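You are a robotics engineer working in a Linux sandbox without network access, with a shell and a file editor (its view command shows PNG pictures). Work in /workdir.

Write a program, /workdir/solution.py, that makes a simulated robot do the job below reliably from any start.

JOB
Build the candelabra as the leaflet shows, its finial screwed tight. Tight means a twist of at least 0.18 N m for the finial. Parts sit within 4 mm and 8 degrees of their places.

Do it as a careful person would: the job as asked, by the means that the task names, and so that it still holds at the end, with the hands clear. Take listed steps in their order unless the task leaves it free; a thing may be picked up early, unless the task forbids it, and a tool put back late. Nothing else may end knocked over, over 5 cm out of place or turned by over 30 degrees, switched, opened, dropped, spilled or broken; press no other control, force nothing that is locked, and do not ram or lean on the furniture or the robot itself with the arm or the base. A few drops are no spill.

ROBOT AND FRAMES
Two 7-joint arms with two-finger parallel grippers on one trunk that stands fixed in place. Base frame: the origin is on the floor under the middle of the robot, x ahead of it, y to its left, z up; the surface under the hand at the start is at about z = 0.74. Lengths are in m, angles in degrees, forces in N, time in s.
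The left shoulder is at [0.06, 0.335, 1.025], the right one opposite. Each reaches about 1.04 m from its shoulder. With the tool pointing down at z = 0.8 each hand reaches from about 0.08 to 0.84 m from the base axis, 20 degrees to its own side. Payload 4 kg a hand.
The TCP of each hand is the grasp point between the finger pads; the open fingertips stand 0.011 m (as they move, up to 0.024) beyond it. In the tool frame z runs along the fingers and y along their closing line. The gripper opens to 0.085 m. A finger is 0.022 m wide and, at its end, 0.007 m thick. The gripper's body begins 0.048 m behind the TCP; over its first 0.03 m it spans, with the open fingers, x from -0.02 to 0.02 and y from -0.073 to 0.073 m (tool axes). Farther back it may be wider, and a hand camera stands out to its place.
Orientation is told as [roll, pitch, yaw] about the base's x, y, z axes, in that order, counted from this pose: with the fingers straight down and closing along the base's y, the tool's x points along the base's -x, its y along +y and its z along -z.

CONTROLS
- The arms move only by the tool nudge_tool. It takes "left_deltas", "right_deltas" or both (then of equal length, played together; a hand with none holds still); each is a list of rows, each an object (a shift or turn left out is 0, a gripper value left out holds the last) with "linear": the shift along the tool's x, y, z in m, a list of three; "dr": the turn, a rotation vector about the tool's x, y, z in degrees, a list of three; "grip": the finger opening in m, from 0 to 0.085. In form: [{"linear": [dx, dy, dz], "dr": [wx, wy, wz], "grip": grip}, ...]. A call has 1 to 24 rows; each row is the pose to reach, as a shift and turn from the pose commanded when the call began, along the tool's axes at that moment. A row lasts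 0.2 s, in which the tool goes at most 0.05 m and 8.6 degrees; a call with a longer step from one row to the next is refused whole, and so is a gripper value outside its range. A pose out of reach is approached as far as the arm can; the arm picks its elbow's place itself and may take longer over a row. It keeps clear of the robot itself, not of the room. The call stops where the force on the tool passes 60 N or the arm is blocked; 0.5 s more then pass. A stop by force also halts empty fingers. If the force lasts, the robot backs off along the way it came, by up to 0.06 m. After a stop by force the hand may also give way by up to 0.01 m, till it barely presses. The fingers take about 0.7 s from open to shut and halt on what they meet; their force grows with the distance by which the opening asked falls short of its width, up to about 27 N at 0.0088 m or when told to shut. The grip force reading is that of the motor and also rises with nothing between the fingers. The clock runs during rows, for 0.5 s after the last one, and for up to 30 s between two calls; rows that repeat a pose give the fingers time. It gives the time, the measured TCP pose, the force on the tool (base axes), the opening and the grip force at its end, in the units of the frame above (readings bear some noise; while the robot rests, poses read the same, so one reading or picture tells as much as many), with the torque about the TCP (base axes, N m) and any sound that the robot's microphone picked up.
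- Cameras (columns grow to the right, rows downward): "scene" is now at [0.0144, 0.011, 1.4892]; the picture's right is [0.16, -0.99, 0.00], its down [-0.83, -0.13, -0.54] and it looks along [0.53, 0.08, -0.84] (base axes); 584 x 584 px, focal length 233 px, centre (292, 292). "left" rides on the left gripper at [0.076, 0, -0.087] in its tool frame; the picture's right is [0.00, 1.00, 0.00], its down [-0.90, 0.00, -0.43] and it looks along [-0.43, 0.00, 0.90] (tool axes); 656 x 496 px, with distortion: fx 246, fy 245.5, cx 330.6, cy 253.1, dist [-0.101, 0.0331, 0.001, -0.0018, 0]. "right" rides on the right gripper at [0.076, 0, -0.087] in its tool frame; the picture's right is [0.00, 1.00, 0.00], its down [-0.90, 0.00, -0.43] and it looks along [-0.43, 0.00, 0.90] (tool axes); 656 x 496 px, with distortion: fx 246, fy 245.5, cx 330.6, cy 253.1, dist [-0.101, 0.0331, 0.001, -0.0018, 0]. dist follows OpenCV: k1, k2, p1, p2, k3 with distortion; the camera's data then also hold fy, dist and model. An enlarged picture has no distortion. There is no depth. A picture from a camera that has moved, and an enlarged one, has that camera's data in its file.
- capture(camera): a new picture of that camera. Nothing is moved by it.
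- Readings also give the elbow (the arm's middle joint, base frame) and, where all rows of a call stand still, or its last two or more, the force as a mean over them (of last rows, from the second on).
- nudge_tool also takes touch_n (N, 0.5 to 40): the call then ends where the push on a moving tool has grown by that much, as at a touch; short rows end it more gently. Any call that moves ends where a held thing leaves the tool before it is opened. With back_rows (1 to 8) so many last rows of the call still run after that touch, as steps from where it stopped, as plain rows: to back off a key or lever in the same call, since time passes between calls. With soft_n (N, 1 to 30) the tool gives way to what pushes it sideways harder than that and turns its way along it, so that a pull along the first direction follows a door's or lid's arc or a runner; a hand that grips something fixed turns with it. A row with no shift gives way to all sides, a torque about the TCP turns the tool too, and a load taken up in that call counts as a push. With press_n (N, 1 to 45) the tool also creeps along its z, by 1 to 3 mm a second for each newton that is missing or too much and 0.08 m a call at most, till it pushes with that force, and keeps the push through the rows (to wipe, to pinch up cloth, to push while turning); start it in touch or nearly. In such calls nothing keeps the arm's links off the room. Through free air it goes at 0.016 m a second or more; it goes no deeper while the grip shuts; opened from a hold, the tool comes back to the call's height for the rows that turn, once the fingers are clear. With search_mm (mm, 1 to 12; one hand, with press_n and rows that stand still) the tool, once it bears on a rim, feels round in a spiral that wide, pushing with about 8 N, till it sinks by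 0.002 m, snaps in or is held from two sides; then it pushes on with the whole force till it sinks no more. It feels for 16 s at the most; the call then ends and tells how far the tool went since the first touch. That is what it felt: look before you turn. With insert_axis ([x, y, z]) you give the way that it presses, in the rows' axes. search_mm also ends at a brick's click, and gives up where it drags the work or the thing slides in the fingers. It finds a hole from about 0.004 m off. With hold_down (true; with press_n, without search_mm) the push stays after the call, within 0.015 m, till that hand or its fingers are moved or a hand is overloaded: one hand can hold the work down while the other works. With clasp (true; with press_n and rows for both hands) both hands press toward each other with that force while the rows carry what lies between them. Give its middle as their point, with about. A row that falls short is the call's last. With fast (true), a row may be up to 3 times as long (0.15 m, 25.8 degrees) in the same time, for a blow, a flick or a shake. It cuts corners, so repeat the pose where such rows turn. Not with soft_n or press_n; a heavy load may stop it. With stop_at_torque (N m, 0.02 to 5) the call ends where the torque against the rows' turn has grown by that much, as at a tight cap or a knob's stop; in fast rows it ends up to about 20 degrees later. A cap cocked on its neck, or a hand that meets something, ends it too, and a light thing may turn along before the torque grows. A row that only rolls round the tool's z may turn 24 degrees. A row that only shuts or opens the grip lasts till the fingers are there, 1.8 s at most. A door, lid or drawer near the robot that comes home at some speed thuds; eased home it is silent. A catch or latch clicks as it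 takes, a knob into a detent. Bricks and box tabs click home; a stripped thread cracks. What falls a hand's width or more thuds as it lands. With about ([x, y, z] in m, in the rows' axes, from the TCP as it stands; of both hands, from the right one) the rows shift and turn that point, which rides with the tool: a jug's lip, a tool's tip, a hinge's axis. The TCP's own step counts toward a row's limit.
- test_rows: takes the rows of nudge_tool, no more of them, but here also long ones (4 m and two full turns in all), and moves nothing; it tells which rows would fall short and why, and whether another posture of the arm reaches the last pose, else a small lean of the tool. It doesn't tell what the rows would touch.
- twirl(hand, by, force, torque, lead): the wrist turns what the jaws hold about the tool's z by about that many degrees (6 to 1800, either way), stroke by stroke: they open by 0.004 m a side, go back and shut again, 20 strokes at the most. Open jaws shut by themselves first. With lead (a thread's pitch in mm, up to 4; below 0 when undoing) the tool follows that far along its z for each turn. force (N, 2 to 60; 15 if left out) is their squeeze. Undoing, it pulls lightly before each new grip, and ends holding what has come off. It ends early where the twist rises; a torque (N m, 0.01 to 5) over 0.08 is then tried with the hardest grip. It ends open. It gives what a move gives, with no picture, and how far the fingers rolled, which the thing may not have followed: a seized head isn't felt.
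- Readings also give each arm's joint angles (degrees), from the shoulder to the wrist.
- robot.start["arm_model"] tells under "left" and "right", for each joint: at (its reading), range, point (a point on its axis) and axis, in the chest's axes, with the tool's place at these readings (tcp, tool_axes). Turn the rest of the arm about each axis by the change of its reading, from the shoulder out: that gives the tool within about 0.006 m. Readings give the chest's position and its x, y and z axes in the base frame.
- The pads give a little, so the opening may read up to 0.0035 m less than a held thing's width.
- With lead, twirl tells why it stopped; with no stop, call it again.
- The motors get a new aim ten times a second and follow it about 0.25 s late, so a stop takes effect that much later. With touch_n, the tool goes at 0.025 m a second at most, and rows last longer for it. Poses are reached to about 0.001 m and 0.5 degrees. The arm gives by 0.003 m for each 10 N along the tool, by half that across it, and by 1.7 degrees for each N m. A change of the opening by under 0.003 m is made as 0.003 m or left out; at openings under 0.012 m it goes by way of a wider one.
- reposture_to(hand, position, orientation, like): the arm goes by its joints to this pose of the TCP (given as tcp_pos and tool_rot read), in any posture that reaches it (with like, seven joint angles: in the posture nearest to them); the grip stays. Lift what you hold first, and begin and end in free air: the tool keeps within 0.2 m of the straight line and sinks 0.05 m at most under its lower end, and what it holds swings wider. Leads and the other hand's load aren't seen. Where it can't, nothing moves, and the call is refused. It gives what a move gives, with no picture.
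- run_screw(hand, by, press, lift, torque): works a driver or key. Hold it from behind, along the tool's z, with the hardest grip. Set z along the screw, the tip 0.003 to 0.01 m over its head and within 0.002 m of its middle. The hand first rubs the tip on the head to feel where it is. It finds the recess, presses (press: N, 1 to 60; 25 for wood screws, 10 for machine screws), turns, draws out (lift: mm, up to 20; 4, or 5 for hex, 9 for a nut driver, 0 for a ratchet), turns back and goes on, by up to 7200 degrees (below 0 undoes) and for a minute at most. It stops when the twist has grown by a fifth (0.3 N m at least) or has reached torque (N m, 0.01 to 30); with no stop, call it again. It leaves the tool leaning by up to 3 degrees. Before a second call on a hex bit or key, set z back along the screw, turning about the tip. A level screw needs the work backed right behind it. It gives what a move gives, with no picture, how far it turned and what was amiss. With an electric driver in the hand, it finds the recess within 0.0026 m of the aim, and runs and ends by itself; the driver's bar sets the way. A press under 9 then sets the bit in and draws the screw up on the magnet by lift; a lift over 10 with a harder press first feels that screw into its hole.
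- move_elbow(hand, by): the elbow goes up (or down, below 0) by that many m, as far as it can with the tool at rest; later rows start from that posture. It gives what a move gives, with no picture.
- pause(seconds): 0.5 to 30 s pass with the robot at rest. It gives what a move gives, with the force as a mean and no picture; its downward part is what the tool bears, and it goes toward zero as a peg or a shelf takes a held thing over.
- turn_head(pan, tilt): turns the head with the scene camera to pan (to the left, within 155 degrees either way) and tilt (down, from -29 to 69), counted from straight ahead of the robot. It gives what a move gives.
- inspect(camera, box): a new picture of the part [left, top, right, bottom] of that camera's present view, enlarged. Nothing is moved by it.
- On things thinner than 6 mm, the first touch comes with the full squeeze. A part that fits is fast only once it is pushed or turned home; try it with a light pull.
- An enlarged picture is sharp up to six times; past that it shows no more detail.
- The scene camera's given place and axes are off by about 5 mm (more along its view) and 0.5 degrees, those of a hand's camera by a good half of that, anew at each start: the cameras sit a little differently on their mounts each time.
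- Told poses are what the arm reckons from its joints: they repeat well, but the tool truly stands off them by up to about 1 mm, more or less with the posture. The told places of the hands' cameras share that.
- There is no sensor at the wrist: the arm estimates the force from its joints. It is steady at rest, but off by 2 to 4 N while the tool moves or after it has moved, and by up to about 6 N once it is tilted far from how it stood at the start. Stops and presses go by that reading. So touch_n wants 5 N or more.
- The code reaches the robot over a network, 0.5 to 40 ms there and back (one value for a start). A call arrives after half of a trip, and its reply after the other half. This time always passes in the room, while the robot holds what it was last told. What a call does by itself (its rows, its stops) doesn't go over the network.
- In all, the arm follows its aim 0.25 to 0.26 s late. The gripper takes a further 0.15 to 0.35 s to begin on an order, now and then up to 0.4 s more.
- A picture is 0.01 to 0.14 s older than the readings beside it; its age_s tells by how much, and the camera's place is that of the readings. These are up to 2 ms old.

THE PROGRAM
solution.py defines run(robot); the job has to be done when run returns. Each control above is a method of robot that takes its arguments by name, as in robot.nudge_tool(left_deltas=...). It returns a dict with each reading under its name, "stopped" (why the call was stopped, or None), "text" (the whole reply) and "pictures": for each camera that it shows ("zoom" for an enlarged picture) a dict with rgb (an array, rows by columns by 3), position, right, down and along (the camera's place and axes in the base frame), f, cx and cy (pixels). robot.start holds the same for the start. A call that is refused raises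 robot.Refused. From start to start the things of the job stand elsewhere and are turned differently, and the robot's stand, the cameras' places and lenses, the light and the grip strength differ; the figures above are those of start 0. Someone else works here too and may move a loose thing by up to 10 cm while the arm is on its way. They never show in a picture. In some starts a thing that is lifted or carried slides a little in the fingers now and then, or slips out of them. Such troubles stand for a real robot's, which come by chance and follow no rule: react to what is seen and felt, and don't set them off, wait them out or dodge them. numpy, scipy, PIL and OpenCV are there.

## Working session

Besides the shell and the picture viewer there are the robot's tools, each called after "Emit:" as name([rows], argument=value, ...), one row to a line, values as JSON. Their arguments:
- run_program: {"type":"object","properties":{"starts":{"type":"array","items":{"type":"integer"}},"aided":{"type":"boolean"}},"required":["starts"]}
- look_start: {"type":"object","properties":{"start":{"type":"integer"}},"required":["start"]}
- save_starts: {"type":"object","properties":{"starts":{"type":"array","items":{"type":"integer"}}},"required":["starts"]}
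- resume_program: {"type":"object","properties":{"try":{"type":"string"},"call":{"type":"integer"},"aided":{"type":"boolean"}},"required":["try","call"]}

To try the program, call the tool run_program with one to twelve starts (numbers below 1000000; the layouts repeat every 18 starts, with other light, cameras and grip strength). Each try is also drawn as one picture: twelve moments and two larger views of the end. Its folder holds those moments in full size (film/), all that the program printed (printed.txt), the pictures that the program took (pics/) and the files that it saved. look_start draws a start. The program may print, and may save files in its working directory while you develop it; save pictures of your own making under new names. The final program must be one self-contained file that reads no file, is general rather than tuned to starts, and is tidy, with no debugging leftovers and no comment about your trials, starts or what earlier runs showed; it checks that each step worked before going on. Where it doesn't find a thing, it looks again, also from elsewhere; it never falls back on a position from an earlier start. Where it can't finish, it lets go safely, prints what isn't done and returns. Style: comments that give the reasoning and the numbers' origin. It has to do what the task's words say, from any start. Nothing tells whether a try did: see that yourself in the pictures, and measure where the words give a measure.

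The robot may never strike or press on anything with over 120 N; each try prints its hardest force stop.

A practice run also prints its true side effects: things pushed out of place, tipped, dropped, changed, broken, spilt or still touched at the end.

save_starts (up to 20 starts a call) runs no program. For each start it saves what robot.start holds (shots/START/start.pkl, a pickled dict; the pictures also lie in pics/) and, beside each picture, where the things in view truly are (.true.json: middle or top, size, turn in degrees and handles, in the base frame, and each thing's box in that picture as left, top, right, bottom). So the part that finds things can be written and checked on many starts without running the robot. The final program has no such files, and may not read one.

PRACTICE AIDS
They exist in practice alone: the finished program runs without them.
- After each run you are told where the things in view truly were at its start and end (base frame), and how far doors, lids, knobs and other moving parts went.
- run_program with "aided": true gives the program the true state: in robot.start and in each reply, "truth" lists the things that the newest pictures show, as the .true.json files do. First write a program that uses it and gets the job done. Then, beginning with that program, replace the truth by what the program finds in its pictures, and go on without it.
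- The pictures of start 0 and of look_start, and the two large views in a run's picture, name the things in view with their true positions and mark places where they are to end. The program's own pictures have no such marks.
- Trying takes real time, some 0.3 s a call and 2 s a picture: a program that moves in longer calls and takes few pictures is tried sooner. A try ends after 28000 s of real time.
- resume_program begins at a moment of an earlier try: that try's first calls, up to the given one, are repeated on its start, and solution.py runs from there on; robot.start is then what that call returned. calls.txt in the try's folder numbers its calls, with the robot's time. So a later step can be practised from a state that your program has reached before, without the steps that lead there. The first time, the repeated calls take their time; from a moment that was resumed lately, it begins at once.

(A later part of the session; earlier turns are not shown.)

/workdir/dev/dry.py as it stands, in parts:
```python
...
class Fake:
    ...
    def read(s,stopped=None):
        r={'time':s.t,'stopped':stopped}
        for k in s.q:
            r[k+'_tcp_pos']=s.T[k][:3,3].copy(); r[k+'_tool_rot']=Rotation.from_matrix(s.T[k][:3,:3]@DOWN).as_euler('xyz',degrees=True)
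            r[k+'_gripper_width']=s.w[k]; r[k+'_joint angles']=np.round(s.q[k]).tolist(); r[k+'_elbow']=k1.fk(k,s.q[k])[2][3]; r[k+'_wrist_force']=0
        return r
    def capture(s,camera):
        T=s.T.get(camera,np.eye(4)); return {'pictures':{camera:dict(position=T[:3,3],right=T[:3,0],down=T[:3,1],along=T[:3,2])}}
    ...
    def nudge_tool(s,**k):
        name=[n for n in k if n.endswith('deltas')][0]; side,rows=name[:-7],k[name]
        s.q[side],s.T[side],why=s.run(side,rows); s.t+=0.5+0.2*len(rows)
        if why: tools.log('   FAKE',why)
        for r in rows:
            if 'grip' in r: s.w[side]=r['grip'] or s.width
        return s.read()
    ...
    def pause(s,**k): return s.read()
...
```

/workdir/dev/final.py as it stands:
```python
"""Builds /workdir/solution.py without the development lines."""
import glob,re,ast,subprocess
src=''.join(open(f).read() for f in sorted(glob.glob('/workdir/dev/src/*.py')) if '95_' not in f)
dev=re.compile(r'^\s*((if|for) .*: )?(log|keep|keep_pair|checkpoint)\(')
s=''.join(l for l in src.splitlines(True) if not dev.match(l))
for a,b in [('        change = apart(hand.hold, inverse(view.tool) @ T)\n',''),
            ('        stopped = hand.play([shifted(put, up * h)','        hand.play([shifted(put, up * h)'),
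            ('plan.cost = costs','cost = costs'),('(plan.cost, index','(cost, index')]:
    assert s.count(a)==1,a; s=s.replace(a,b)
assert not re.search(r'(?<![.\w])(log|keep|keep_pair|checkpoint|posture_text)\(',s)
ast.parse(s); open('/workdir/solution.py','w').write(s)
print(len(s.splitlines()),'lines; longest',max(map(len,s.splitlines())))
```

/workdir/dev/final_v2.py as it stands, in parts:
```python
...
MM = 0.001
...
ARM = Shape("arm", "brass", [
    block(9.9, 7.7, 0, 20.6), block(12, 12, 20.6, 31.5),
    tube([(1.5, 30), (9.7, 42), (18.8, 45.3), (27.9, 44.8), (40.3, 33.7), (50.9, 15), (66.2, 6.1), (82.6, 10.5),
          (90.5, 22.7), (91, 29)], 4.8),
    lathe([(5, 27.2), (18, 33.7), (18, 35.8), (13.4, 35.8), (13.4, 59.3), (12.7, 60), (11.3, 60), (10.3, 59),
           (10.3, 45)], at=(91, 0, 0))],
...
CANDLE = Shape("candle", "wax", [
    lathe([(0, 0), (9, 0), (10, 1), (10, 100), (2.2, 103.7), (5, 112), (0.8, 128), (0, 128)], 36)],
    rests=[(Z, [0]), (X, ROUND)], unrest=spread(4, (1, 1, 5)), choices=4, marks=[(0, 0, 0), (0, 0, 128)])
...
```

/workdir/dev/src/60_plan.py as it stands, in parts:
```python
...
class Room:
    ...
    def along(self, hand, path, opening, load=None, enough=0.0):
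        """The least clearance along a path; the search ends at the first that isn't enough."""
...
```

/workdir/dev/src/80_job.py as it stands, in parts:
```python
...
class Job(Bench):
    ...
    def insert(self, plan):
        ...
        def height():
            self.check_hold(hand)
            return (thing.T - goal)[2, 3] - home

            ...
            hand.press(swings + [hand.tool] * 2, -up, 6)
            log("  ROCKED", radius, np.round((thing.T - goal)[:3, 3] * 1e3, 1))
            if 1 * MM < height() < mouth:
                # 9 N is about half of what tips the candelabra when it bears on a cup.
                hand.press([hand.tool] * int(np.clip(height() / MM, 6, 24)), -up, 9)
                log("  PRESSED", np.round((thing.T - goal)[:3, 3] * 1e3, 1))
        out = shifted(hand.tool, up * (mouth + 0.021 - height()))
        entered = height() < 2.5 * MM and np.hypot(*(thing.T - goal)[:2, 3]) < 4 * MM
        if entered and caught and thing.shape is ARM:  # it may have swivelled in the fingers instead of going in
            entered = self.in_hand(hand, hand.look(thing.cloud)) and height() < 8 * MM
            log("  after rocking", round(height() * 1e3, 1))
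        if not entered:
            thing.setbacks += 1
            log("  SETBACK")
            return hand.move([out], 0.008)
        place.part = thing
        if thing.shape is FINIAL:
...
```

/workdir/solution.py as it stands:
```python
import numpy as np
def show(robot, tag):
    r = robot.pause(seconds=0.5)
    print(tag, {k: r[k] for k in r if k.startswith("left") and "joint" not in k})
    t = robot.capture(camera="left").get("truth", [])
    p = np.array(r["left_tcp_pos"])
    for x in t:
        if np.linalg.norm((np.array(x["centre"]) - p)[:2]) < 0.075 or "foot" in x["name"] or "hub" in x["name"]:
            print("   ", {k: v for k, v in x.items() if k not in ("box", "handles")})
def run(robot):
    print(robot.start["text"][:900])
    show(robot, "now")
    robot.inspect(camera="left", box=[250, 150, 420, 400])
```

```bash
cd /workdir; cp dev/final_v2.py solution.py; for f in runs/0[2-4]*/log.txt; do grep -H -B9 SETBACK $f | grep -E "lowered|ROCKED|PRESSED|SETBACK|base" | cut -c6-110; done | tail -60; cat dev/src/40_search.py
```

```text
021_start32/log.txt-[541 53]   ROCKED 0.0025 [-0.7  1.2 13.1]
021_start32/log.txt-[544 53]   PRESSED [-0.6  1.5 12.7]
021_start32/log.txt-[546 53]   ROCKED 0 [-0.8  1.3 12.5]
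021_start32/log.txt-[549 53]   PRESSED [-0.7  1.5 12.4]
021_start32/log.txt:[549 53]   SETBACK
021_start32/log.txt-[552 54]   base hub [ 0.2  0.2 -0. ] 0.0 at [0.5669 0.0989 0.85  ] q 0.44
021_start32/log.txt-[556 54]   lowered [-0.3  0.2 15.4]  the force on the tool changed b [-1.0, 0.9, 0.7]
021_start32/log.txt-[558 54]   ROCKED 0 [ 0.2  0.4 15.3]
021_start32/log.txt-[562 54]   ROCKED 0.0015 [ 0.1  0.4 15.1]
021_start32/log.txt-[565 54]   ROCKED 0.0025 [-0.1  0.1 14.8]
021_start32/log.txt-[567 54]   ROCKED 0 [-0.2  0.4 14.7]
021_start32/log.txt:[567 54]   SETBACK
034_start2/log.txt-[599 249]   base foot [ 0.5 -0.6 -0. ] 0.0 at [ 0.5179 -0.0087  0.74  ] q 0.7
034_start2/log.txt-[606 249]   lowered [ 0.2 -0.5 91.8] the force on the tool changed by [1.3, 0.2, -0.1]
034_start2/log.txt-[607 249]   ROCKED 0 [ 0.2  0.2 91.8]
034_start2/log.txt-[611 249]   ROCKED 0.0015 [ 0.4 -0.2 91.8]
034_start2/log.txt-[614 249]   ROCKED 0.0025 [ 1.2 -1.2 91.7]
034_start2/log.txt-[616 249]   ROCKED 0 [ 1.  -1.1 91.8]
034_start2/log.txt:[616 249]   SETBACK
034_start2/log.txt-[626 256]   base foot [ 0.1 -0.1 -0. ] 0.0 at [ 0.518  -0.0088  0.74  ] q 0.63
034_start2/log.txt-[631 256]   lowered [ 0.2 -0.4 88.7] the force on the tool changed by [0.9, 2.0, -0.4]
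034_start2/log.txt-[633 256]   ROCKED 0 [ 0.4 -0.4 88.6]
034_start2/log.txt-[636 256]   ROCKED 0.0015 [ 1.2 -0.8 88.5]
034_start2/log.txt-[640 256]   ROCKED 0.0025 [ 2.1 -2.1 88.1]
034_start2/log.txt-[642 256]   ROCKED 0 [ 2.1 -1.9 88.1]
034_start2/log.txt:[642 256]   SETBACK
034_start2/log.txt-[646 259]   base foot [-0.4  0.1 -0. ] 0.0 at [ 0.5176 -0.0087  0.74  ] q 0.66
034_start2/log.txt-[652 259]   lowered [-0.8 -0.3 88.7] the force on the tool changed by [0.6, 3.3, -0.1]
034_start2/log.txt-[654 259]   ROCKED 0 [-0.7 -0.7 88.6]
034_start2/log.txt-[657 259]   ROCKED 0.0015 [-0.1 -0.6 88.4]
034_start2/log.txt-[660 259]   ROCKED 0.0025 [ 0.6 -0.4 88.4]
034_start2/log.txt-[662 259]   ROCKED 0 [ 0.6 -0.6 88.3]
034_start2/log.txt:[662 259]   SETBACK
036_start5/log.txt-[187 69]   base foot [ 0.1 -0.  -0. ] 0.0 at [0.4557 0.0108 0.74  ] q 0.39
036_start5/log.txt-[193 69]   lowered [ 0.7 -0.7 86. ] the force on the tool changed by [3.3, 0.0, -0.8] 
036_start5/log.txt-[194 69]   ROCKED 0 [ 0.8 -0.9 85.9]
036_start5/log.txt-[198 69]   ROCKED 0.0015 [ 0.8 -0.9 85.9]
036_start5/log.txt-[201 69]   ROCKED 0.0025 [ 1.1 -1.3 85.8]
036_start5/log.txt-[203 69]   ROCKED 0 [ 1.1 -1.3 85.8]
036_start5/log.txt:[203 69]   SETBACK
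038_start60/log.txt-[543 58]   lowered [1.2 0.4 2.8] : the force on the tool changed  [0.2, -0.6, -0.3] q
038_start60/log.txt-[545 58]   ROCKED 0 [1.2 0.5 2.8]
038_start60/log.txt-[546 58]   PRESSED [1.2 0.5 2.7]
038_start60/log.txt-[548 58]   ROCKED 0.0015 [1.1 0.5 2.8]
038_start60/log.txt-[550 58]   PRESSED [1.2 0.6 2.8]
038_start60/log.txt-[552 58]   ROCKED 0.0025 [1.2 0.6 2.8]
038_start60/log.txt-[554 58]   PRESSED [1.2 0.6 2.7]
038_start60/log.txt-[556 58]   ROCKED 0 [1.1 0.6 2.7]
038_start60/log.txt-[557 58]   PRESSED [1.2 0.6 2.7]
038_start60/log.txt:[557 58]   SETBACK
040_start73/log.txt-[150 33]   lowered [0.3 0.6 4.2]  the force on the tool changed b [1.1, -0.9, 0.0] q 
040_start73/log.txt-[152 33]   ROCKED 0 [0.6 0.4 4.2]
040_start73/log.txt-[153 33]   PRESSED [0.7 0.2 4.2]
040_start73/log.txt-[155 33]   ROCKED 0.0015 [0.6 0.  4.2]
040_start73/log.txt-[157 33]   PRESSED [0.6 0.  4.2]
040_start73/log.txt-[159 33]   ROCKED 0.0025 [0.7 0.3 4.2]
040_start73/log.txt-[160 33]   PRESSED [0.7 0.3 4.2]
040_start73/log.txt-[162 33]   ROCKED 0 [0.7 0.2 4.1]
040_start73/log.txt-[164 33]   PRESSED [0.6 0.2 4.1]
040_start73/log.txt:[164 33]   SETBACK


# ---------------------------------------------------------------- searching pictures for things

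BLACK = 14  # sRGB's offset of 0.055: with it added, a change of exposure is one factor on all values


def mosaic(tiles):
    """One picture from equally enlarged parts of one view, their exposures evened out."""
    corners = -np.array([(t["cy"], t["cx"]) for t in tiles])
    origin = corners.min(0)
    corners = np.round(corners - origin).astype(int)
    height, width = tiles[0]["rgb"].shape[:2]
    whole = np.zeros((*(corners.max(0) + (height, width)), 3), np.float32)
    for tile, (top, left) in zip(tiles, corners):
        part, new = whole[top:top + height, left:left + width], tile["rgb"].astype(np.float32) + BLACK
        shared = (part[..., 0] > 0) & (new[..., 0] < 240)
        part[:] = new * (np.median(part[shared, 0] / new[shared, 0]) if shared.any() else 1)
    return dict(tiles[0], rgb=np.maximum(whole - BLACK, 0), cy=-origin[0], cx=-origin[1])


def colour_maps(view):
    """How much (0 to 1) each pixel looks like each stuff.

    Logarithms of colour ratios, counted from those of the red table, depend neither on the light
    nor on the camera's cast. As (yellow, pale): table (0, 0), wood (0.35, 0.3), white (0.1, 0.5),
    brass (0.52 and more, 0.35), and brass that mirrors the table (0.45, -0.35).
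    """
    red, green, blue = np.log(view.rgb + BLACK).transpose(2, 0, 1)
    yellow, pale = green - blue, green - red
    table = (abs(yellow) < 0.2) & (abs(pale + 0.55) < 0.22)
    if table.mean() < 0.02:
        table = pale <= np.percentile(pale, 2)
    yellow, pale, light = (c - np.median(c[table]) for c in (yellow, pale, green))
    white = step(pale, 0.38, 0.1) * step(-yellow, -0.28, 0.1) * step(light, 0.3, 0.2)
    brass = np.max([step(yellow + pale, 0.77, 0.1) * step(yellow, 0.25, 0.1), step(yellow, 0.48, 0.1),
                    step(yellow - 1.2 * pale, 0.3, 0.15) * step(yellow, 0.16, 0.1)], axis=0)
    wood = step(yellow, 0.23, 0.1) * (1 - brass) * (1 - white)
    solid = np.maximum(step(yellow, 0.19, 0.18), white)
    # Cut glass hardly tints the table behind it, but its facets break it up into specks. So do
    # the edges of all opaque things, which are therefore left out.
    fine = 1.5 * MM * view.f / (view.T[2, 3] - TABLE)
    specks = cv2.GaussianBlur(sum(abs(c - cv2.GaussianBlur(c, (0, 0), fine)) for c in (light, pale)), (0, 0), fine)
    opaque = np.maximum(cv2.morphologyEx(step(pale, 0.35, 0.1), cv2.MORPH_OPEN, disc(2 * fine)),
                        cv2.morphologyEx(step(yellow, 0.2, 0.1), cv2.MORPH_OPEN, disc(fine / 2)))
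    glass = step(specks - np.median(specks[table]), 0.02, 0.04) * (1 - cv2.dilate(opaque, disc(3 * fine)))
    # Next to their block the candles take on its tint, up to (0.23, 0.31).
    wax = np.maximum(white, step(pale - yellow, 0.09, 0.1) * step(pale, 0.27, 0.08) * step(light, 0.2, 0.2))
    maps = dict(brass=np.maximum(brass, white * step(light, 0.7, 0.3)), gilt=solid, wax=wax, wood=wood,
                glass=glass, table=(1 - solid) * step(-pale, -0.2, 0.1))
    return {name: m.astype(np.float32) for name, m in maps.items()}


def resting(shape, up, yaw, xy=(0, 0)):
    """The pose of a shape that lies on the table with its middle over xy and its own direction `up` on top."""
    R = rot(Z, yaw) @ swing(up, Z)
    middle = R @ shape.centre
    return pose((xy[0] - middle[0], xy[1] - middle[1], TABLE - (shape.cloud @ R[2]).min()), R)


class Finder:
    """Searches one view for things. What is found is struck out, so that it isn't taken for another."""

    def __init__(self, view, table=None):
        self.view, self.maps = view, colour_maps(view)
        self.known = np.zeros_like(self.maps["table"])
        self.seen_from = inverse(view.T)
        self.small, self.struck = {}, []
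        if table is not None:  # the floor beyond its edges is as pale as wax
            points = view.on_plane(np.indices(self.known.shape)[::-1].transpose(1, 2, 0), TABLE)[..., :2]
            for *outward, offset in ConvexHull(table[:, 0]).equations:
                self.maps["wax"] *= points @ outward + offset < 0

    def copy(self):
        twin = copy.copy(self)
        twin.maps, twin.struck = copy.deepcopy(self.maps), list(self.struck)
        return twin

    def pixels(self, points):
        return self.view.project(apply(self.seen_from, points))

    def scale(self, point):
        """Pixels to the metre there."""
        return self.view.f / max(apply(self.seen_from, point)[2], 0.01)

    def table_outline(self):
        """The corners (x, y) of the largest stretch of bare table."""
        bare = cv2.morphologyEx((self.maps["table"] > 0.5).astype(np.uint8), cv2.MORPH_OPEN, disc(4))
        border = max(cv2.findContours(bare, cv2.RETR_EXTERNAL, cv2.CHAIN_APPROX_SIMPLE)[0], key=cv2.contourArea)
        return cv2.convexHull(self.view.on_plane(border[:, 0], TABLE)[:, :2].astype(np.float32))

    def stencil(self, shape, T, shrink):
        """A shape's silhouette in the picture shrunk by a factor, and the place of its first pixel."""
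        pixels = (self.pixels(apply(T, shape.skin)) + 0.5) / shrink - 0.5
        corner = np.floor(pixels.min(0)).astype(int) - 4
        fine = np.round((pixels - corner) * 2 + 0.5).astype(int)
        mask = np.zeros(2 * (fine.max(0)[::-1] // 2 + 5), np.float32)
        mask[fine[:, 1], fine[:, 0]] = 1
        mask = cv2.morphologyEx(mask, cv2.MORPH_CLOSE, np.ones((3, 3)))
        return cv2.resize(mask, None, fx=0.5, fy=0.5, interpolation=cv2.INTER_AREA), corner

    @staticmethod
    def weights(mask):
        """Positive inside a silhouette and negative just outside it; a perfect match sums to 1."""
        rim = mask - cv2.GaussianBlur(mask, (0, 0), 1.8)
        return 0.7 * rim / np.sum(rim * mask) + 0.3 * mask / np.sum(mask ** 2)

    def shrunk(self, shape, point):
        """The map of a shape's stuff at about 1.5 of its pitches to the pixel, and the factor it is shrunk by."""
        shrink = max(1, int(round(1.5 * shape.pitch * self.scale(point))))
        if (shape.stuff, shrink) not in self.small:
            whole = self.maps[shape.stuff] * (1 - self.known)
            small = cv2.resize(whole, None, fx=1 / shrink, fy=1 / shrink, interpolation=cv2.INTER_AREA)
            self.small[shape.stuff, shrink] = small
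        return self.small[shape.stuff, shrink], shrink

    def scores(self, shape, T, reach=0):
        """How well the colours agree with a shape at T and at shifts of up to `reach` small pixels."""
        small, shrink = self.shrunk(shape, apply(T, shape.centre))
        mask, corner = self.stencil(shape, T, shrink)
        shift = np.float32([[1, 0, reach - corner[0]], [0, 1, reach - corner[1]]])
        part = cv2.warpAffine(small, shift, tuple(np.array(mask.shape[::-1]) + 2 * reach), flags=cv2.INTER_NEAREST,
                              borderMode=cv2.BORDER_REPLICATE)
        return cv2.matchTemplate(part, self.weights(mask), cv2.TM_CCORR)

    def strike(self, shape, T):
        points = apply(T, shape.cloud)
        self.struck.append((shape, apply(T, shape.centre)))
        if not self.view.shows(apply(self.seen_from, points)).any():
            return
        mask = np.zeros(self.known.shape, np.uint8)
        radius = int(np.ceil(2 * shape.pitch * self.scale(points.mean(0))))
        for u, v in np.round(np.clip(self.pixels(points), -9999, 9999)).astype(int):
            cv2.circle(mask, (int(u), int(v)), radius, 1, -1)
        if shape.stuff == "wood":  # parts may lie on it
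            self.maps["wood"] *= 1 - mask
        else:
            self.known = np.maximum(self.known, mask)
        self.small = {}

    def slide(self, shape, T, metres):
        """Shift a pose over the table to where the colours agree best; returns (score, pose)."""
        middle = apply(T, shape.centre)
        shrink = self.shrunk(shape, middle)[1]
        reach = int(np.ceil(metres * self.scale(middle) / shrink))
        _, score, _, best = cv2.minMaxLoc(self.scores(shape, T, reach))
        there = self.view.on_plane(self.pixels(middle) + (np.array(best) - reach) * shrink, middle[2])
        return score, shifted(T, there - middle)

    def candidates(self, shape, rests, table, number):
        """The best matches of a shape in some resting poses, tried square by square of the table."""
        side = max(0.1, shape.radius)
        low, high = table.min((0, 1)), table.max((0, 1))
        found = []
        for xy in itertools.product(*(np.arange(a + side / 2, b + side / 2, side) for a, b in zip(low, high))):
            point = np.r_[xy, TABLE + shape.centre[2]]
            if not self.view.shows(apply(self.seen_from, point), -0.5 * side * self.scale(point)):
                continue
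            small, shrink = self.shrunk(shape, point)
            u, v = np.round(self.pixels(point) / shrink).astype(int)
            near = int((0.6 * side + 0.5 * shape.radius) * self.scale(point) / shrink)
            area = self.stencil(shape, resting(shape, Z, 0, xy), shrink)[0].sum()
            if small[max(v - near, 0):max(v + near, 0), max(u - near, 0):max(u + near, 0)].sum() > 0.2 * area:
                found += [self.slide(shape, resting(shape, up, yaw, xy), 0.6 * side)
                          for up, yaws in rests for yaw in yaws]
        chosen = []
        for score, T in sorted(found, key=lambda f: -f[0]):
            marks = apply(T, shape.marks)
            if (score > 0.15 and len(chosen) < number and self.view.frames(apply(self.seen_from, marks)).all()
                    and all(cv2.pointPolygonTest(table, tuple(m[:2]), True) > -0.01 for m in marks)
                    and all(np.abs(marks - other).max() > 0.2 * shape.radius for _, other in chosen)):
                chosen.append((T, marks))
        return [T for T, _ in chosen]

    def refine(self, shape, T):
        """Fit a rough pose, first by colour in the perspective of its own place, then by edges."""
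        for degrees in (6, 3):
            turned = [turn(Z, d, apply(T, shape.centre)) @ T for d in (0, -degrees, degrees)]
            T = max((self.slide(shape, t, 0.2 * shape.radius) for t in turned), key=lambda f: f[0])[1]
        T, quality = fit_pose(shape, [self.view], T, shape.unrest)
        # One view hardly tells the distance, but nothing lies lower than the table.
        sight, sunk = self.view.T[:3, 3] - apply(T, shape.centre), TABLE - apply(T, shape.cloud)[:, 2].min()
        return shifted(T, sight * max(sunk, 0) / sight[2]), quality

    def scan(self, shape, T, others=None):
        """The best fit within 15 mm of T in any resting pose, by edges alone.

        Among the ball's many facets a fit from a rough pose gets stuck, so each shift is tried.
        """
        view, middle = self.view, apply(T, shape.centre)
        there = self.pixels(middle)
        reach, half = (int(metres * self.scale(middle)) + 1 for metres in (0.015, 0.015 + 2 * shape.radius))
        corner = np.round(there).astype(int) - half
        grid = corner + np.indices((2 * half + 1,) * 2)[::-1].transpose(1, 2, 0)
        strengths = (view.edge_strength(grid, along(degrees)[:2]) for degrees in range(0, 180, 15))
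        ridges = [s - cv2.GaussianBlur(s, (0, 0), 3) for s in strengths]
        found = []
        for up, yaws in (*shape.rests, *shape.falls):
            height = apply(resting(shape, up, 0), shape.centre)[2]
            start = view.on_plane(there, height)
            for T in (resting(shape, up, yaw, start) for yaw in yaws):
                index, normals, _ = contour(shape, self.seen_from @ T)
                firsts = np.round(self.pixels(apply(T, shape.points[index]))).astype(int) - corner - reach
                firsts = np.clip(firsts, 0, 2 * (half - reach))
                directions = np.round(heading(normals.T) / 15).astype(int) % 12
                total = sum(ridges[k][v:v + 2 * reach + 1, u:u + 2 * reach + 1] * length
                            for (u, v), k, length in zip(firsts, directions, shape.lengths[index]))
                _, score, _, best = cv2.minMaxLoc(total / shape.lengths[index].sum())
                found.append((score, shifted(T, view.on_plane(there + best - reach, height) - start)))
        best = heapq.nlargest(3, found, key=lambda f: f[0])
        return max((fit_pose(shape, [view], T, spread(1, 2), others=others) for _, T in best), key=lambda f: f[1])

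    def merit(self, shape, T, quality):
        """How surely edges and colours together show a thing that hasn't been struck out yet."""
        middle = apply(T, shape.centre)
        if any(other is shape and np.linalg.norm(middle - there) < 0.3 * shape.radius for other, there in self.struck):
            return 0.0
        return quality * float(self.scores(shape, T, 1).max())

    def find(self, shape, count, table):
        """Up to `count` things of a shape as (pose, merit).

        Clear ones are struck out before dim ones are sought, and fallen ones are sought last.
        """
        found = []
        for least, rests in ((0.3, shape.rests), (0.2, shape.rests), (shape.least, [*shape.rests, *shape.falls])):
            if len(found) == count:
                break
            number = 4 + shape.choices * (count - len(found))
            rough = self.candidates(shape, shape.rests if shape is BALL else rests, table, number)
            fits = [self.refine(shape, T) for T in rough]
            if shape is BALL and rests is not shape.rests:  # only its edges tell how a ball lies
                fits = [self.scan(shape, f[0]) if self.merit(shape, *f) > 0.5 * least else f for f in fits]
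            while fits and len(found) < count:
                merits = [self.merit(shape, *f) for f in fits]
                best = int(np.argmax(merits))
                if merits[best] < least:
                    break
                found.append((fits.pop(best)[0], merits[best]))
                self.strike(shape, found[-1][0])
        return found
```

```bash
cd /workdir; cat runs/043_start94/printed.txt | cut -c1-150; ls runs/043_start94/pics | grep png | tail -70 | tr '\n' ' '; grep -n "class Room" -A95 dev/src/60_plan.py
```

```text
Looking again: the arm isn't where it was
Looking again: the right hand didn't arrive: stopped in row 4 (right hand): the held thing left the tool; the commanded pose is now the measured one
Looking again: no dish is to be found
Looking again: no dish is to be found
Looking again: no dish is to be found
Looking again: no dish is to be found
Looking again: no dish is to be found
Looking again: no dish is to be found
Looking again: no dish is to be found
Looking again: no dish is to be found
Looking again: no dish is to be found
Looking again: no dish is to be found
Looking again: no dish is to be found
Looking again: no dish is to be found
Looking again: no dish is to be found
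Looking again: no dish is to be found
Looking again: no dish is to be found
Not done: place the dish, place the candle, place the candle, place the candle, place the candle.
725_zoom.png 729_zoom.png 736_zoom.png 740_zoom.png 746_zoom.png 750_zoom.png 756_zoom.png 760_zoom.png 767_zoom.png 768_zoom.png 769_zoom.png 770_zoom.png 771_zoom.png 772_zoom.png 777_zoom.png 781_zoom.png 788_zoom.png 792_zoom.png 798_zoom.png 802_zoom.png 808_zoom.png 812_zoom.png 819_zoom.png 823_zoom.png 829_zoom.png 830_zoom.png 831_zoom.png 832_zoom.png 833_zoom.png 834_zoom.png 840_zoom.png 844_zoom.png 850_zoom.png 854_zoom.png 860_zoom.png 864_zoom.png 871_zoom.png 875_zoom.png 882_zoom.png 886_zoom.png 894_zoom.png 895_zoom.png 896_zoom.png 897_zoom.png 898_zoom.png 899_zoom.png 903_zoom.png 907_zoom.png 913_zoom.png 917_zoom.png 923_zoom.png 927_zoom.png 933_zoom.png 937_zoom.png 944_zoom.png 948_zoom.png 952_zoom.png 953_zoom.png 954_zoom.png 955_zoom.png 956_zoom.png 957_zoom.png 962_zoom.png 966_zoom.png 972_zoom.png 976_zoom.png 982_zoom.png 986_zoom.png 993_zoom.png 997_zoom.png 176:class Room:
177-    """All that a hand and its load must keep clear of."""
178-
179-    def __init__(self, things):
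180-        self.points = np.concatenate([t.cloud for t in things])
181-        self.tall = self.points[self.points[:, 2] > TABLE + 0.1]
182-        self.tree = cKDTree(self.points)
183-
184-    def distance(self, points):
185-        """How near some points come to the things, up to 35 mm."""
186-        return self.tree.query(points, distance_upper_bound=0.035)[0].min(initial=0.035)
187-
188-    def rise(self, thing):
189-        """The shift that takes a thing 7 mm clear of whatever it stands in, on or against."""
190-        up, heights = thing.T[:3, 2] if thing.tilt < 12 else Z, np.arange(0.008, 0.1, 0.004)
191-        return up * next((h for h in heights if self.distance(thing.cloud + up * h) > 7 * MM), heights[-1])
192-
193-    def clearance(self, hand, T, opening, load=None):
194-        """The least distance of hand, forearm and load (points in the tool frame) from the things and the table."""
195-        boxes = hand_boxes(opening)
196-        least = min(headroom(boxes, T) + 2 * MM, gap(boxes, T, self.points))
197-        if load is not None:
198-            load = apply(T, load)
199-            least = min(least, self.distance(load) - 4 * MM, load[:, 2].min() - TABLE + 0.005)
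200-        # The forearm is 0.05 m in radius; as much again at the elbow, whose place the robot picks.
201-        _, elbow, wrist, _ = hand.links(T[:3, 3], T[:3, 2])
202-        share = np.clip((self.tall - wrist) @ (elbow - wrist) / hand.FORE ** 2, 0, 1)
203-        distance = np.linalg.norm(self.tall - wrist - share[:, None] * (elbow - wrist), axis=1)
204-        return (distance - 0.055 - 0.05 * share).min(initial=least)
205-
206-    def along(self, hand, path, opening, load=None, enough=0.0):
207-        """The least clearance along a path; the search ends at the first that isn't enough."""
208-        least = 1
209-        for T in [path[0]] + steps(path, 0.015, 8):
210-            least = min(least, self.clearance(hand, T, opening, load))
211-            if least < enough:
212-                break
213-        return least
214-
215-    def sidestep(self, hand, T, opening, load):
216-        """The nearest pose beside T from which the way up is free, if there is one."""
217-        least = min(0.012, self.clearance(hand, T, opening, load) - 2 * MM)
218-        for distance, bearing in [(0, 0), *itertools.product((0.04, 0.08, 0.12), range(0, 360, 45))]:
219-            S = shifted(T, distance * along(bearing))
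220-            if (np.isfinite(hand.strain(S)) and self.along(hand, [S, shifted(S, 0.15 * Z)], opening, load, 0.018) > 0.018
221-                    and self.along(hand, [T, S], opening, load, least) > least):
222-                return S
223-        return T
224-
225-    def routes(self, hand, A, B, opening, load=None):
226-        """The free ways between two poses as rows: first the wide and low ones, last those round a corner.
227-
228-        The arm follows 0.25 s late and cuts corners by about half a row, so narrow ways get short rows.
229-        """
230-        ends = [self.clearance(hand, T, opening, load) for T in (A, B)]
231-        for spare, widening, round_corners in ((0.025, 0.3, False), (0.012, 0.1, False), (0.012, 0, True)):
232-            out, back = (self.sidestep(hand, T, opening, load) if round_corners else T for T in (A, B))
233-            for height in np.arange(min(A[2, 3], B[2, 3]), TABLE + 0.46, 0.035):
234-                path = [A, *hand.route(out, back, height), B]
235-                if all(self.clearance(hand, T, opening, load)
236-                       > min(spare, *(end - 2 * MM + widening * apart(T, E)[0] for end, E in zip(ends, (A, B))))
237-                       for T in steps(path, 0.02, 10)):
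238-                    yield steps(path, 1.8 * spare, 8)
239-
240-
241-def plans(hands, thing, goals, others, troubles=0):
242-    """The workable plans for a thing, the best first. Goals are (pose, place or None, cost).
243-
244-    After troubles the grips' costs are shuffled a little, so that what failed isn't simply repeated.
245-    """
246-    shape, room = thing.shape, Room(others)
247-    holders = [hand for hand in hands if hand.held is thing]
248-    grips = [present_grip(hand) for hand in holders] or grips_of(thing)
249-    grips = [g for g in grips if goals and (g.fine or goals[0][1] is None)]
250-    if thing.awkward and not holders:  # most of its many grips fail at once; 200 of the rest are enough to try
251-        grips = [g for g in grips if -g.tool[:3, 2] @ thing.T[2, :3] > 0.45 and any(
252-            np.isfinite(hand.strain(T := thing.T @ g.tool)) and room.clearance(hand, T, g.width + 0.009) > 2.5 * MM
253-            for hand in hands)]
254-        grips = grips[::1 + len(grips) // 200]
255-    if not grips:
256-        return
257-    hands, rise = holders or hands, room.rise(thing)
258-    tools = np.array([g.tool for g in grips])
259-    picks, puts = thing.T @ tools, np.array([g[0] for g in goals]) @ tools[:, None]
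260-    heights = np.array([0.035 if place is None else place.entry + 0.03 for _, place, _ in goals])
261-    random, costs = np.random.default_rng(troubles), []
262-    for hand in hands:
263-        # Turning and travelling cost time, and the hand that is at work already is the nearer one.
264-        rolls = hand.roll(picks)
265-        first = (hand.strain_about(picks) + [g.cost for g in grips] + min(troubles, 4) * 0.4 * random.random(len(grips))
266-                 + abs(rolls - hand.roll(hand.tool)) / 900 + np.linalg.norm(thing.middle - hand.tool[:3, 3]) / 2)
267-        first = np.zeros(1) if holders else first
268-        costs.append(first[:, None] + hand.strain_about(puts, heights) + [g[2] for g in goals]
269-                     + abs(hand.roll(puts) - rolls[:, None]) / 900)
270-    costs = np.array(costs)
271-    checked = {}
```

View /workdir/runs/043_start94/film.png

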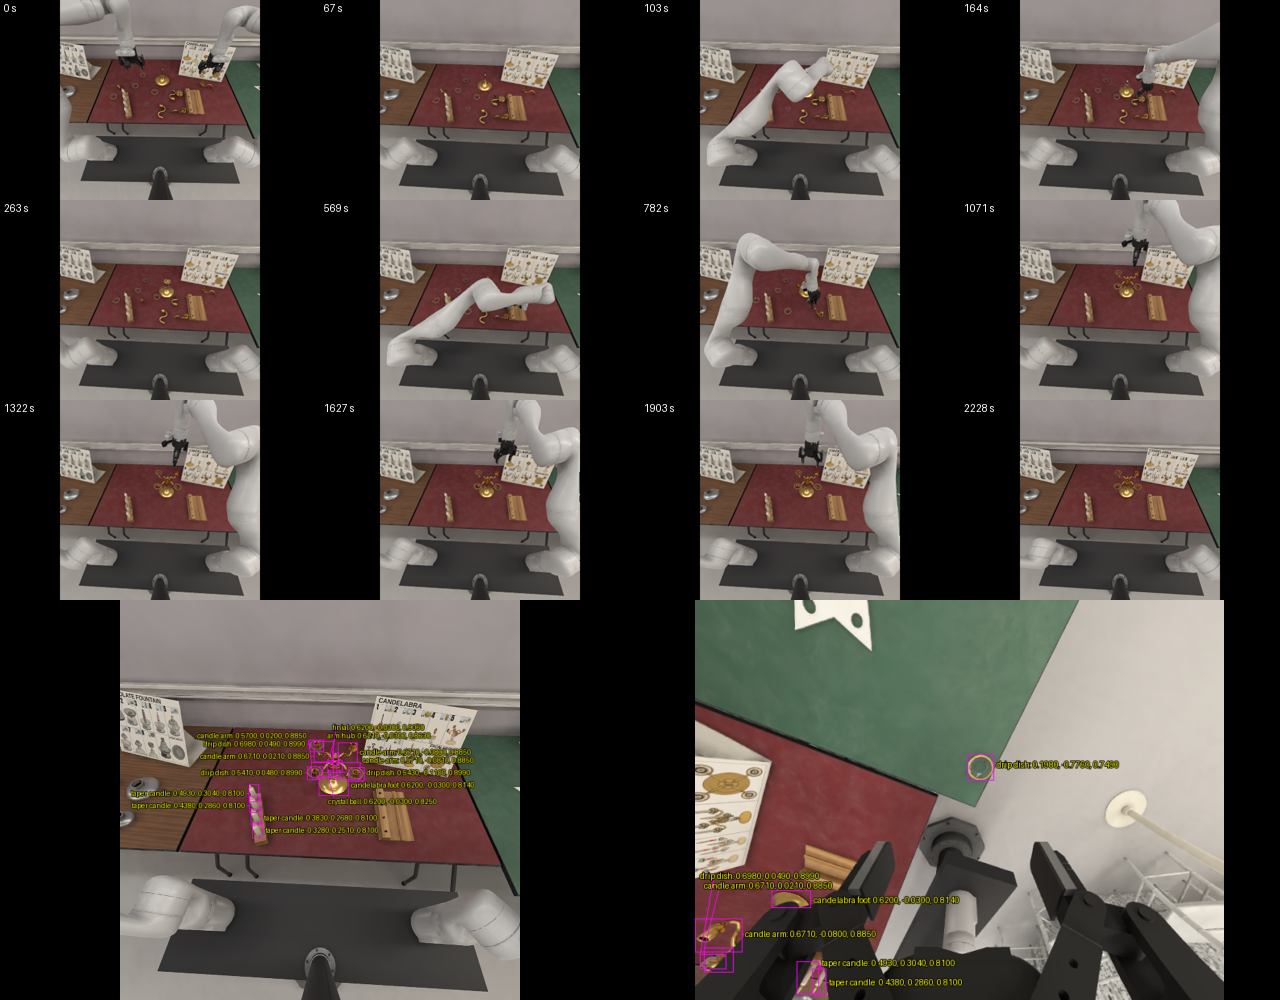

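```bash
cd /workdir/dev; cat > /tmp/e.py <<'E'
p = '/workdir/dev/src/80_job.py'
s = open(p).read()
old = '''        if entered and caught and thing.shape is ARM:'''
new = '''        # A candle 12 mm below the cup's rim can only be inside it, and pulling it out might lift the arm along.
        entered |= thing.shape is CANDLE and height() < 8 * MM
        if entered and caught and thing.shape is ARM:'''
assert s.count(old) == 1
open(p, 'w').write(s.replace(old, new))
E
python3 /tmp/e.py; python3 final.py; cp ../solution.py final_v3.py; diff final_v2.py final_v3.py; grep -n "release" src/60_plan.py
cd /workdir; cat > solution.py <<'E'
import numpy as np
def run(robot):
    robot.nudge_tool(left_deltas=[{"grip": 0.034}])
    r = robot.nudge_tool(left_deltas=[{"linear": [0, 0, -0.018 * k]} for k in range(1, 6)])
    robot.pause(seconds=1)
    p = np.array([0.682, 0.119])
    for x in robot.capture(camera="left").get("truth", []):
        if np.linalg.norm(np.array(x["centre"])[:2] - p) < 0.05:
            print(x["name"], x["centre"], x["tilt"])
E
```

```text
2196 lines; longest 125
1949a1950,1951
>         # A candle 12 mm below the cup's rim can only be inside it, and pulling it out might lift the arm along.
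>         entered |= thing.shape is CANDLE and height() < 8 * MM
152:        self.opening = self.release = None  # how wide the fingers stand before the pick and after the placing
304:        at_goal, plan.release = freedom(plan, plan.put, plan.goal, way_in, load)
```

Emit:
resume_program(try="043_start83", call=480, aided=true)

```text
start 83: the program ran to its end; ended at 1004 s after 4 calls; force stops 0; side effects: none; picture: runs/045_start83/film.png
truly, at the start (base frame, m): candelabra foot middle [0.579, 0.072, 0.814], turned 126.0 degrees; crystal ball middle [0.432, 0.173, 0.765], turned -169.0 degrees; arm hub middle [0.505, 0.309, 0.753], turned 102.0 degrees; candle arm middle [0.352, -0.157, 0.768], turned -107.0 degrees; drip dish middle [0.409, 0.368, 0.749], turned 71.0 degrees; taper candle middle [0.425, 0.46, 0.81], turned -90.0 degrees; candle arm middle [0.39, 0.06, 0.768], turned 132.0 degrees; drip dish middle [0.423, 0.553, 0.749], turned 115.0 degrees; taper candle middle [0.483, 0.46, 0.81], turned -90.0 degrees; candle arm middle [0.468, -0.181, 0.777], turned 155.0 degrees; drip dish middle [0.682, 0.337, 0.749], turned -30.0 degrees; taper candle middle [0.541, 0.46, 0.81], turned -90.0 degrees; candle arm middle [0.655, -0.15, 0.769], turned -1.0 degrees; drip dish middle [0.573, 0.578, 0.749], turned -49.0 degrees; taper candle middle [0.599, 0.46, 0.81], turned -90.0 degrees; finial middle [0.635, 0.224, 0.753], turned 124.0 degrees
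truly, at the end (base frame, m): candelabra foot middle [0.579, 0.072, 0.814], turned 126.0 degrees; crystal ball middle [0.579, 0.072, 0.825], turned -139.0 degrees; arm hub middle [0.578, 0.072, 0.863], turned 114.0 degrees; candle arm middle [0.607, 0.007, 0.885], turned -66.0 degrees; drip dish middle [0.534, 0.174, 0.898], turned 57.0 degrees; taper candle middle [0.425, 0.46, 0.81], turned -90.0 degrees; candle arm middle [0.549, 0.138, 0.885], turned 114.0 degrees; drip dish middle [0.68, 0.117, 0.898], turned 72.0 degrees; taper candle middle [0.681, 0.118, 0.958], turned -53.0 degrees; candle arm middle [0.513, 0.044, 0.885], turned -156.0 degrees; drip dish middle [0.476, 0.027, 0.898], turned -72.0 degrees; taper candle middle [0.533, 0.176, 0.958], turned -122.0 degrees; candle arm middle [0.644, 0.101, 0.885], turned 24.0 degrees; drip dish middle [0.623, -0.029, 0.899], turned -79.0 degrees; taper candle middle [0.475, 0.027, 0.958], turned -143.0 degrees; finial middle [0.579, 0.072, 0.906], turned 91.0 degrees
drip dish [0.68, 0.117, 0.898] 1
taper candle [0.681, 0.118, 0.958] 1
candle arm [0.644, 0.101, 0.885] 1
```

```bash
cd /workdir; cp dev/final_v3.py solution.py; python3 -m py_compile solution.py && wc -l solution.py
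```

```text
2196 solution.py
```

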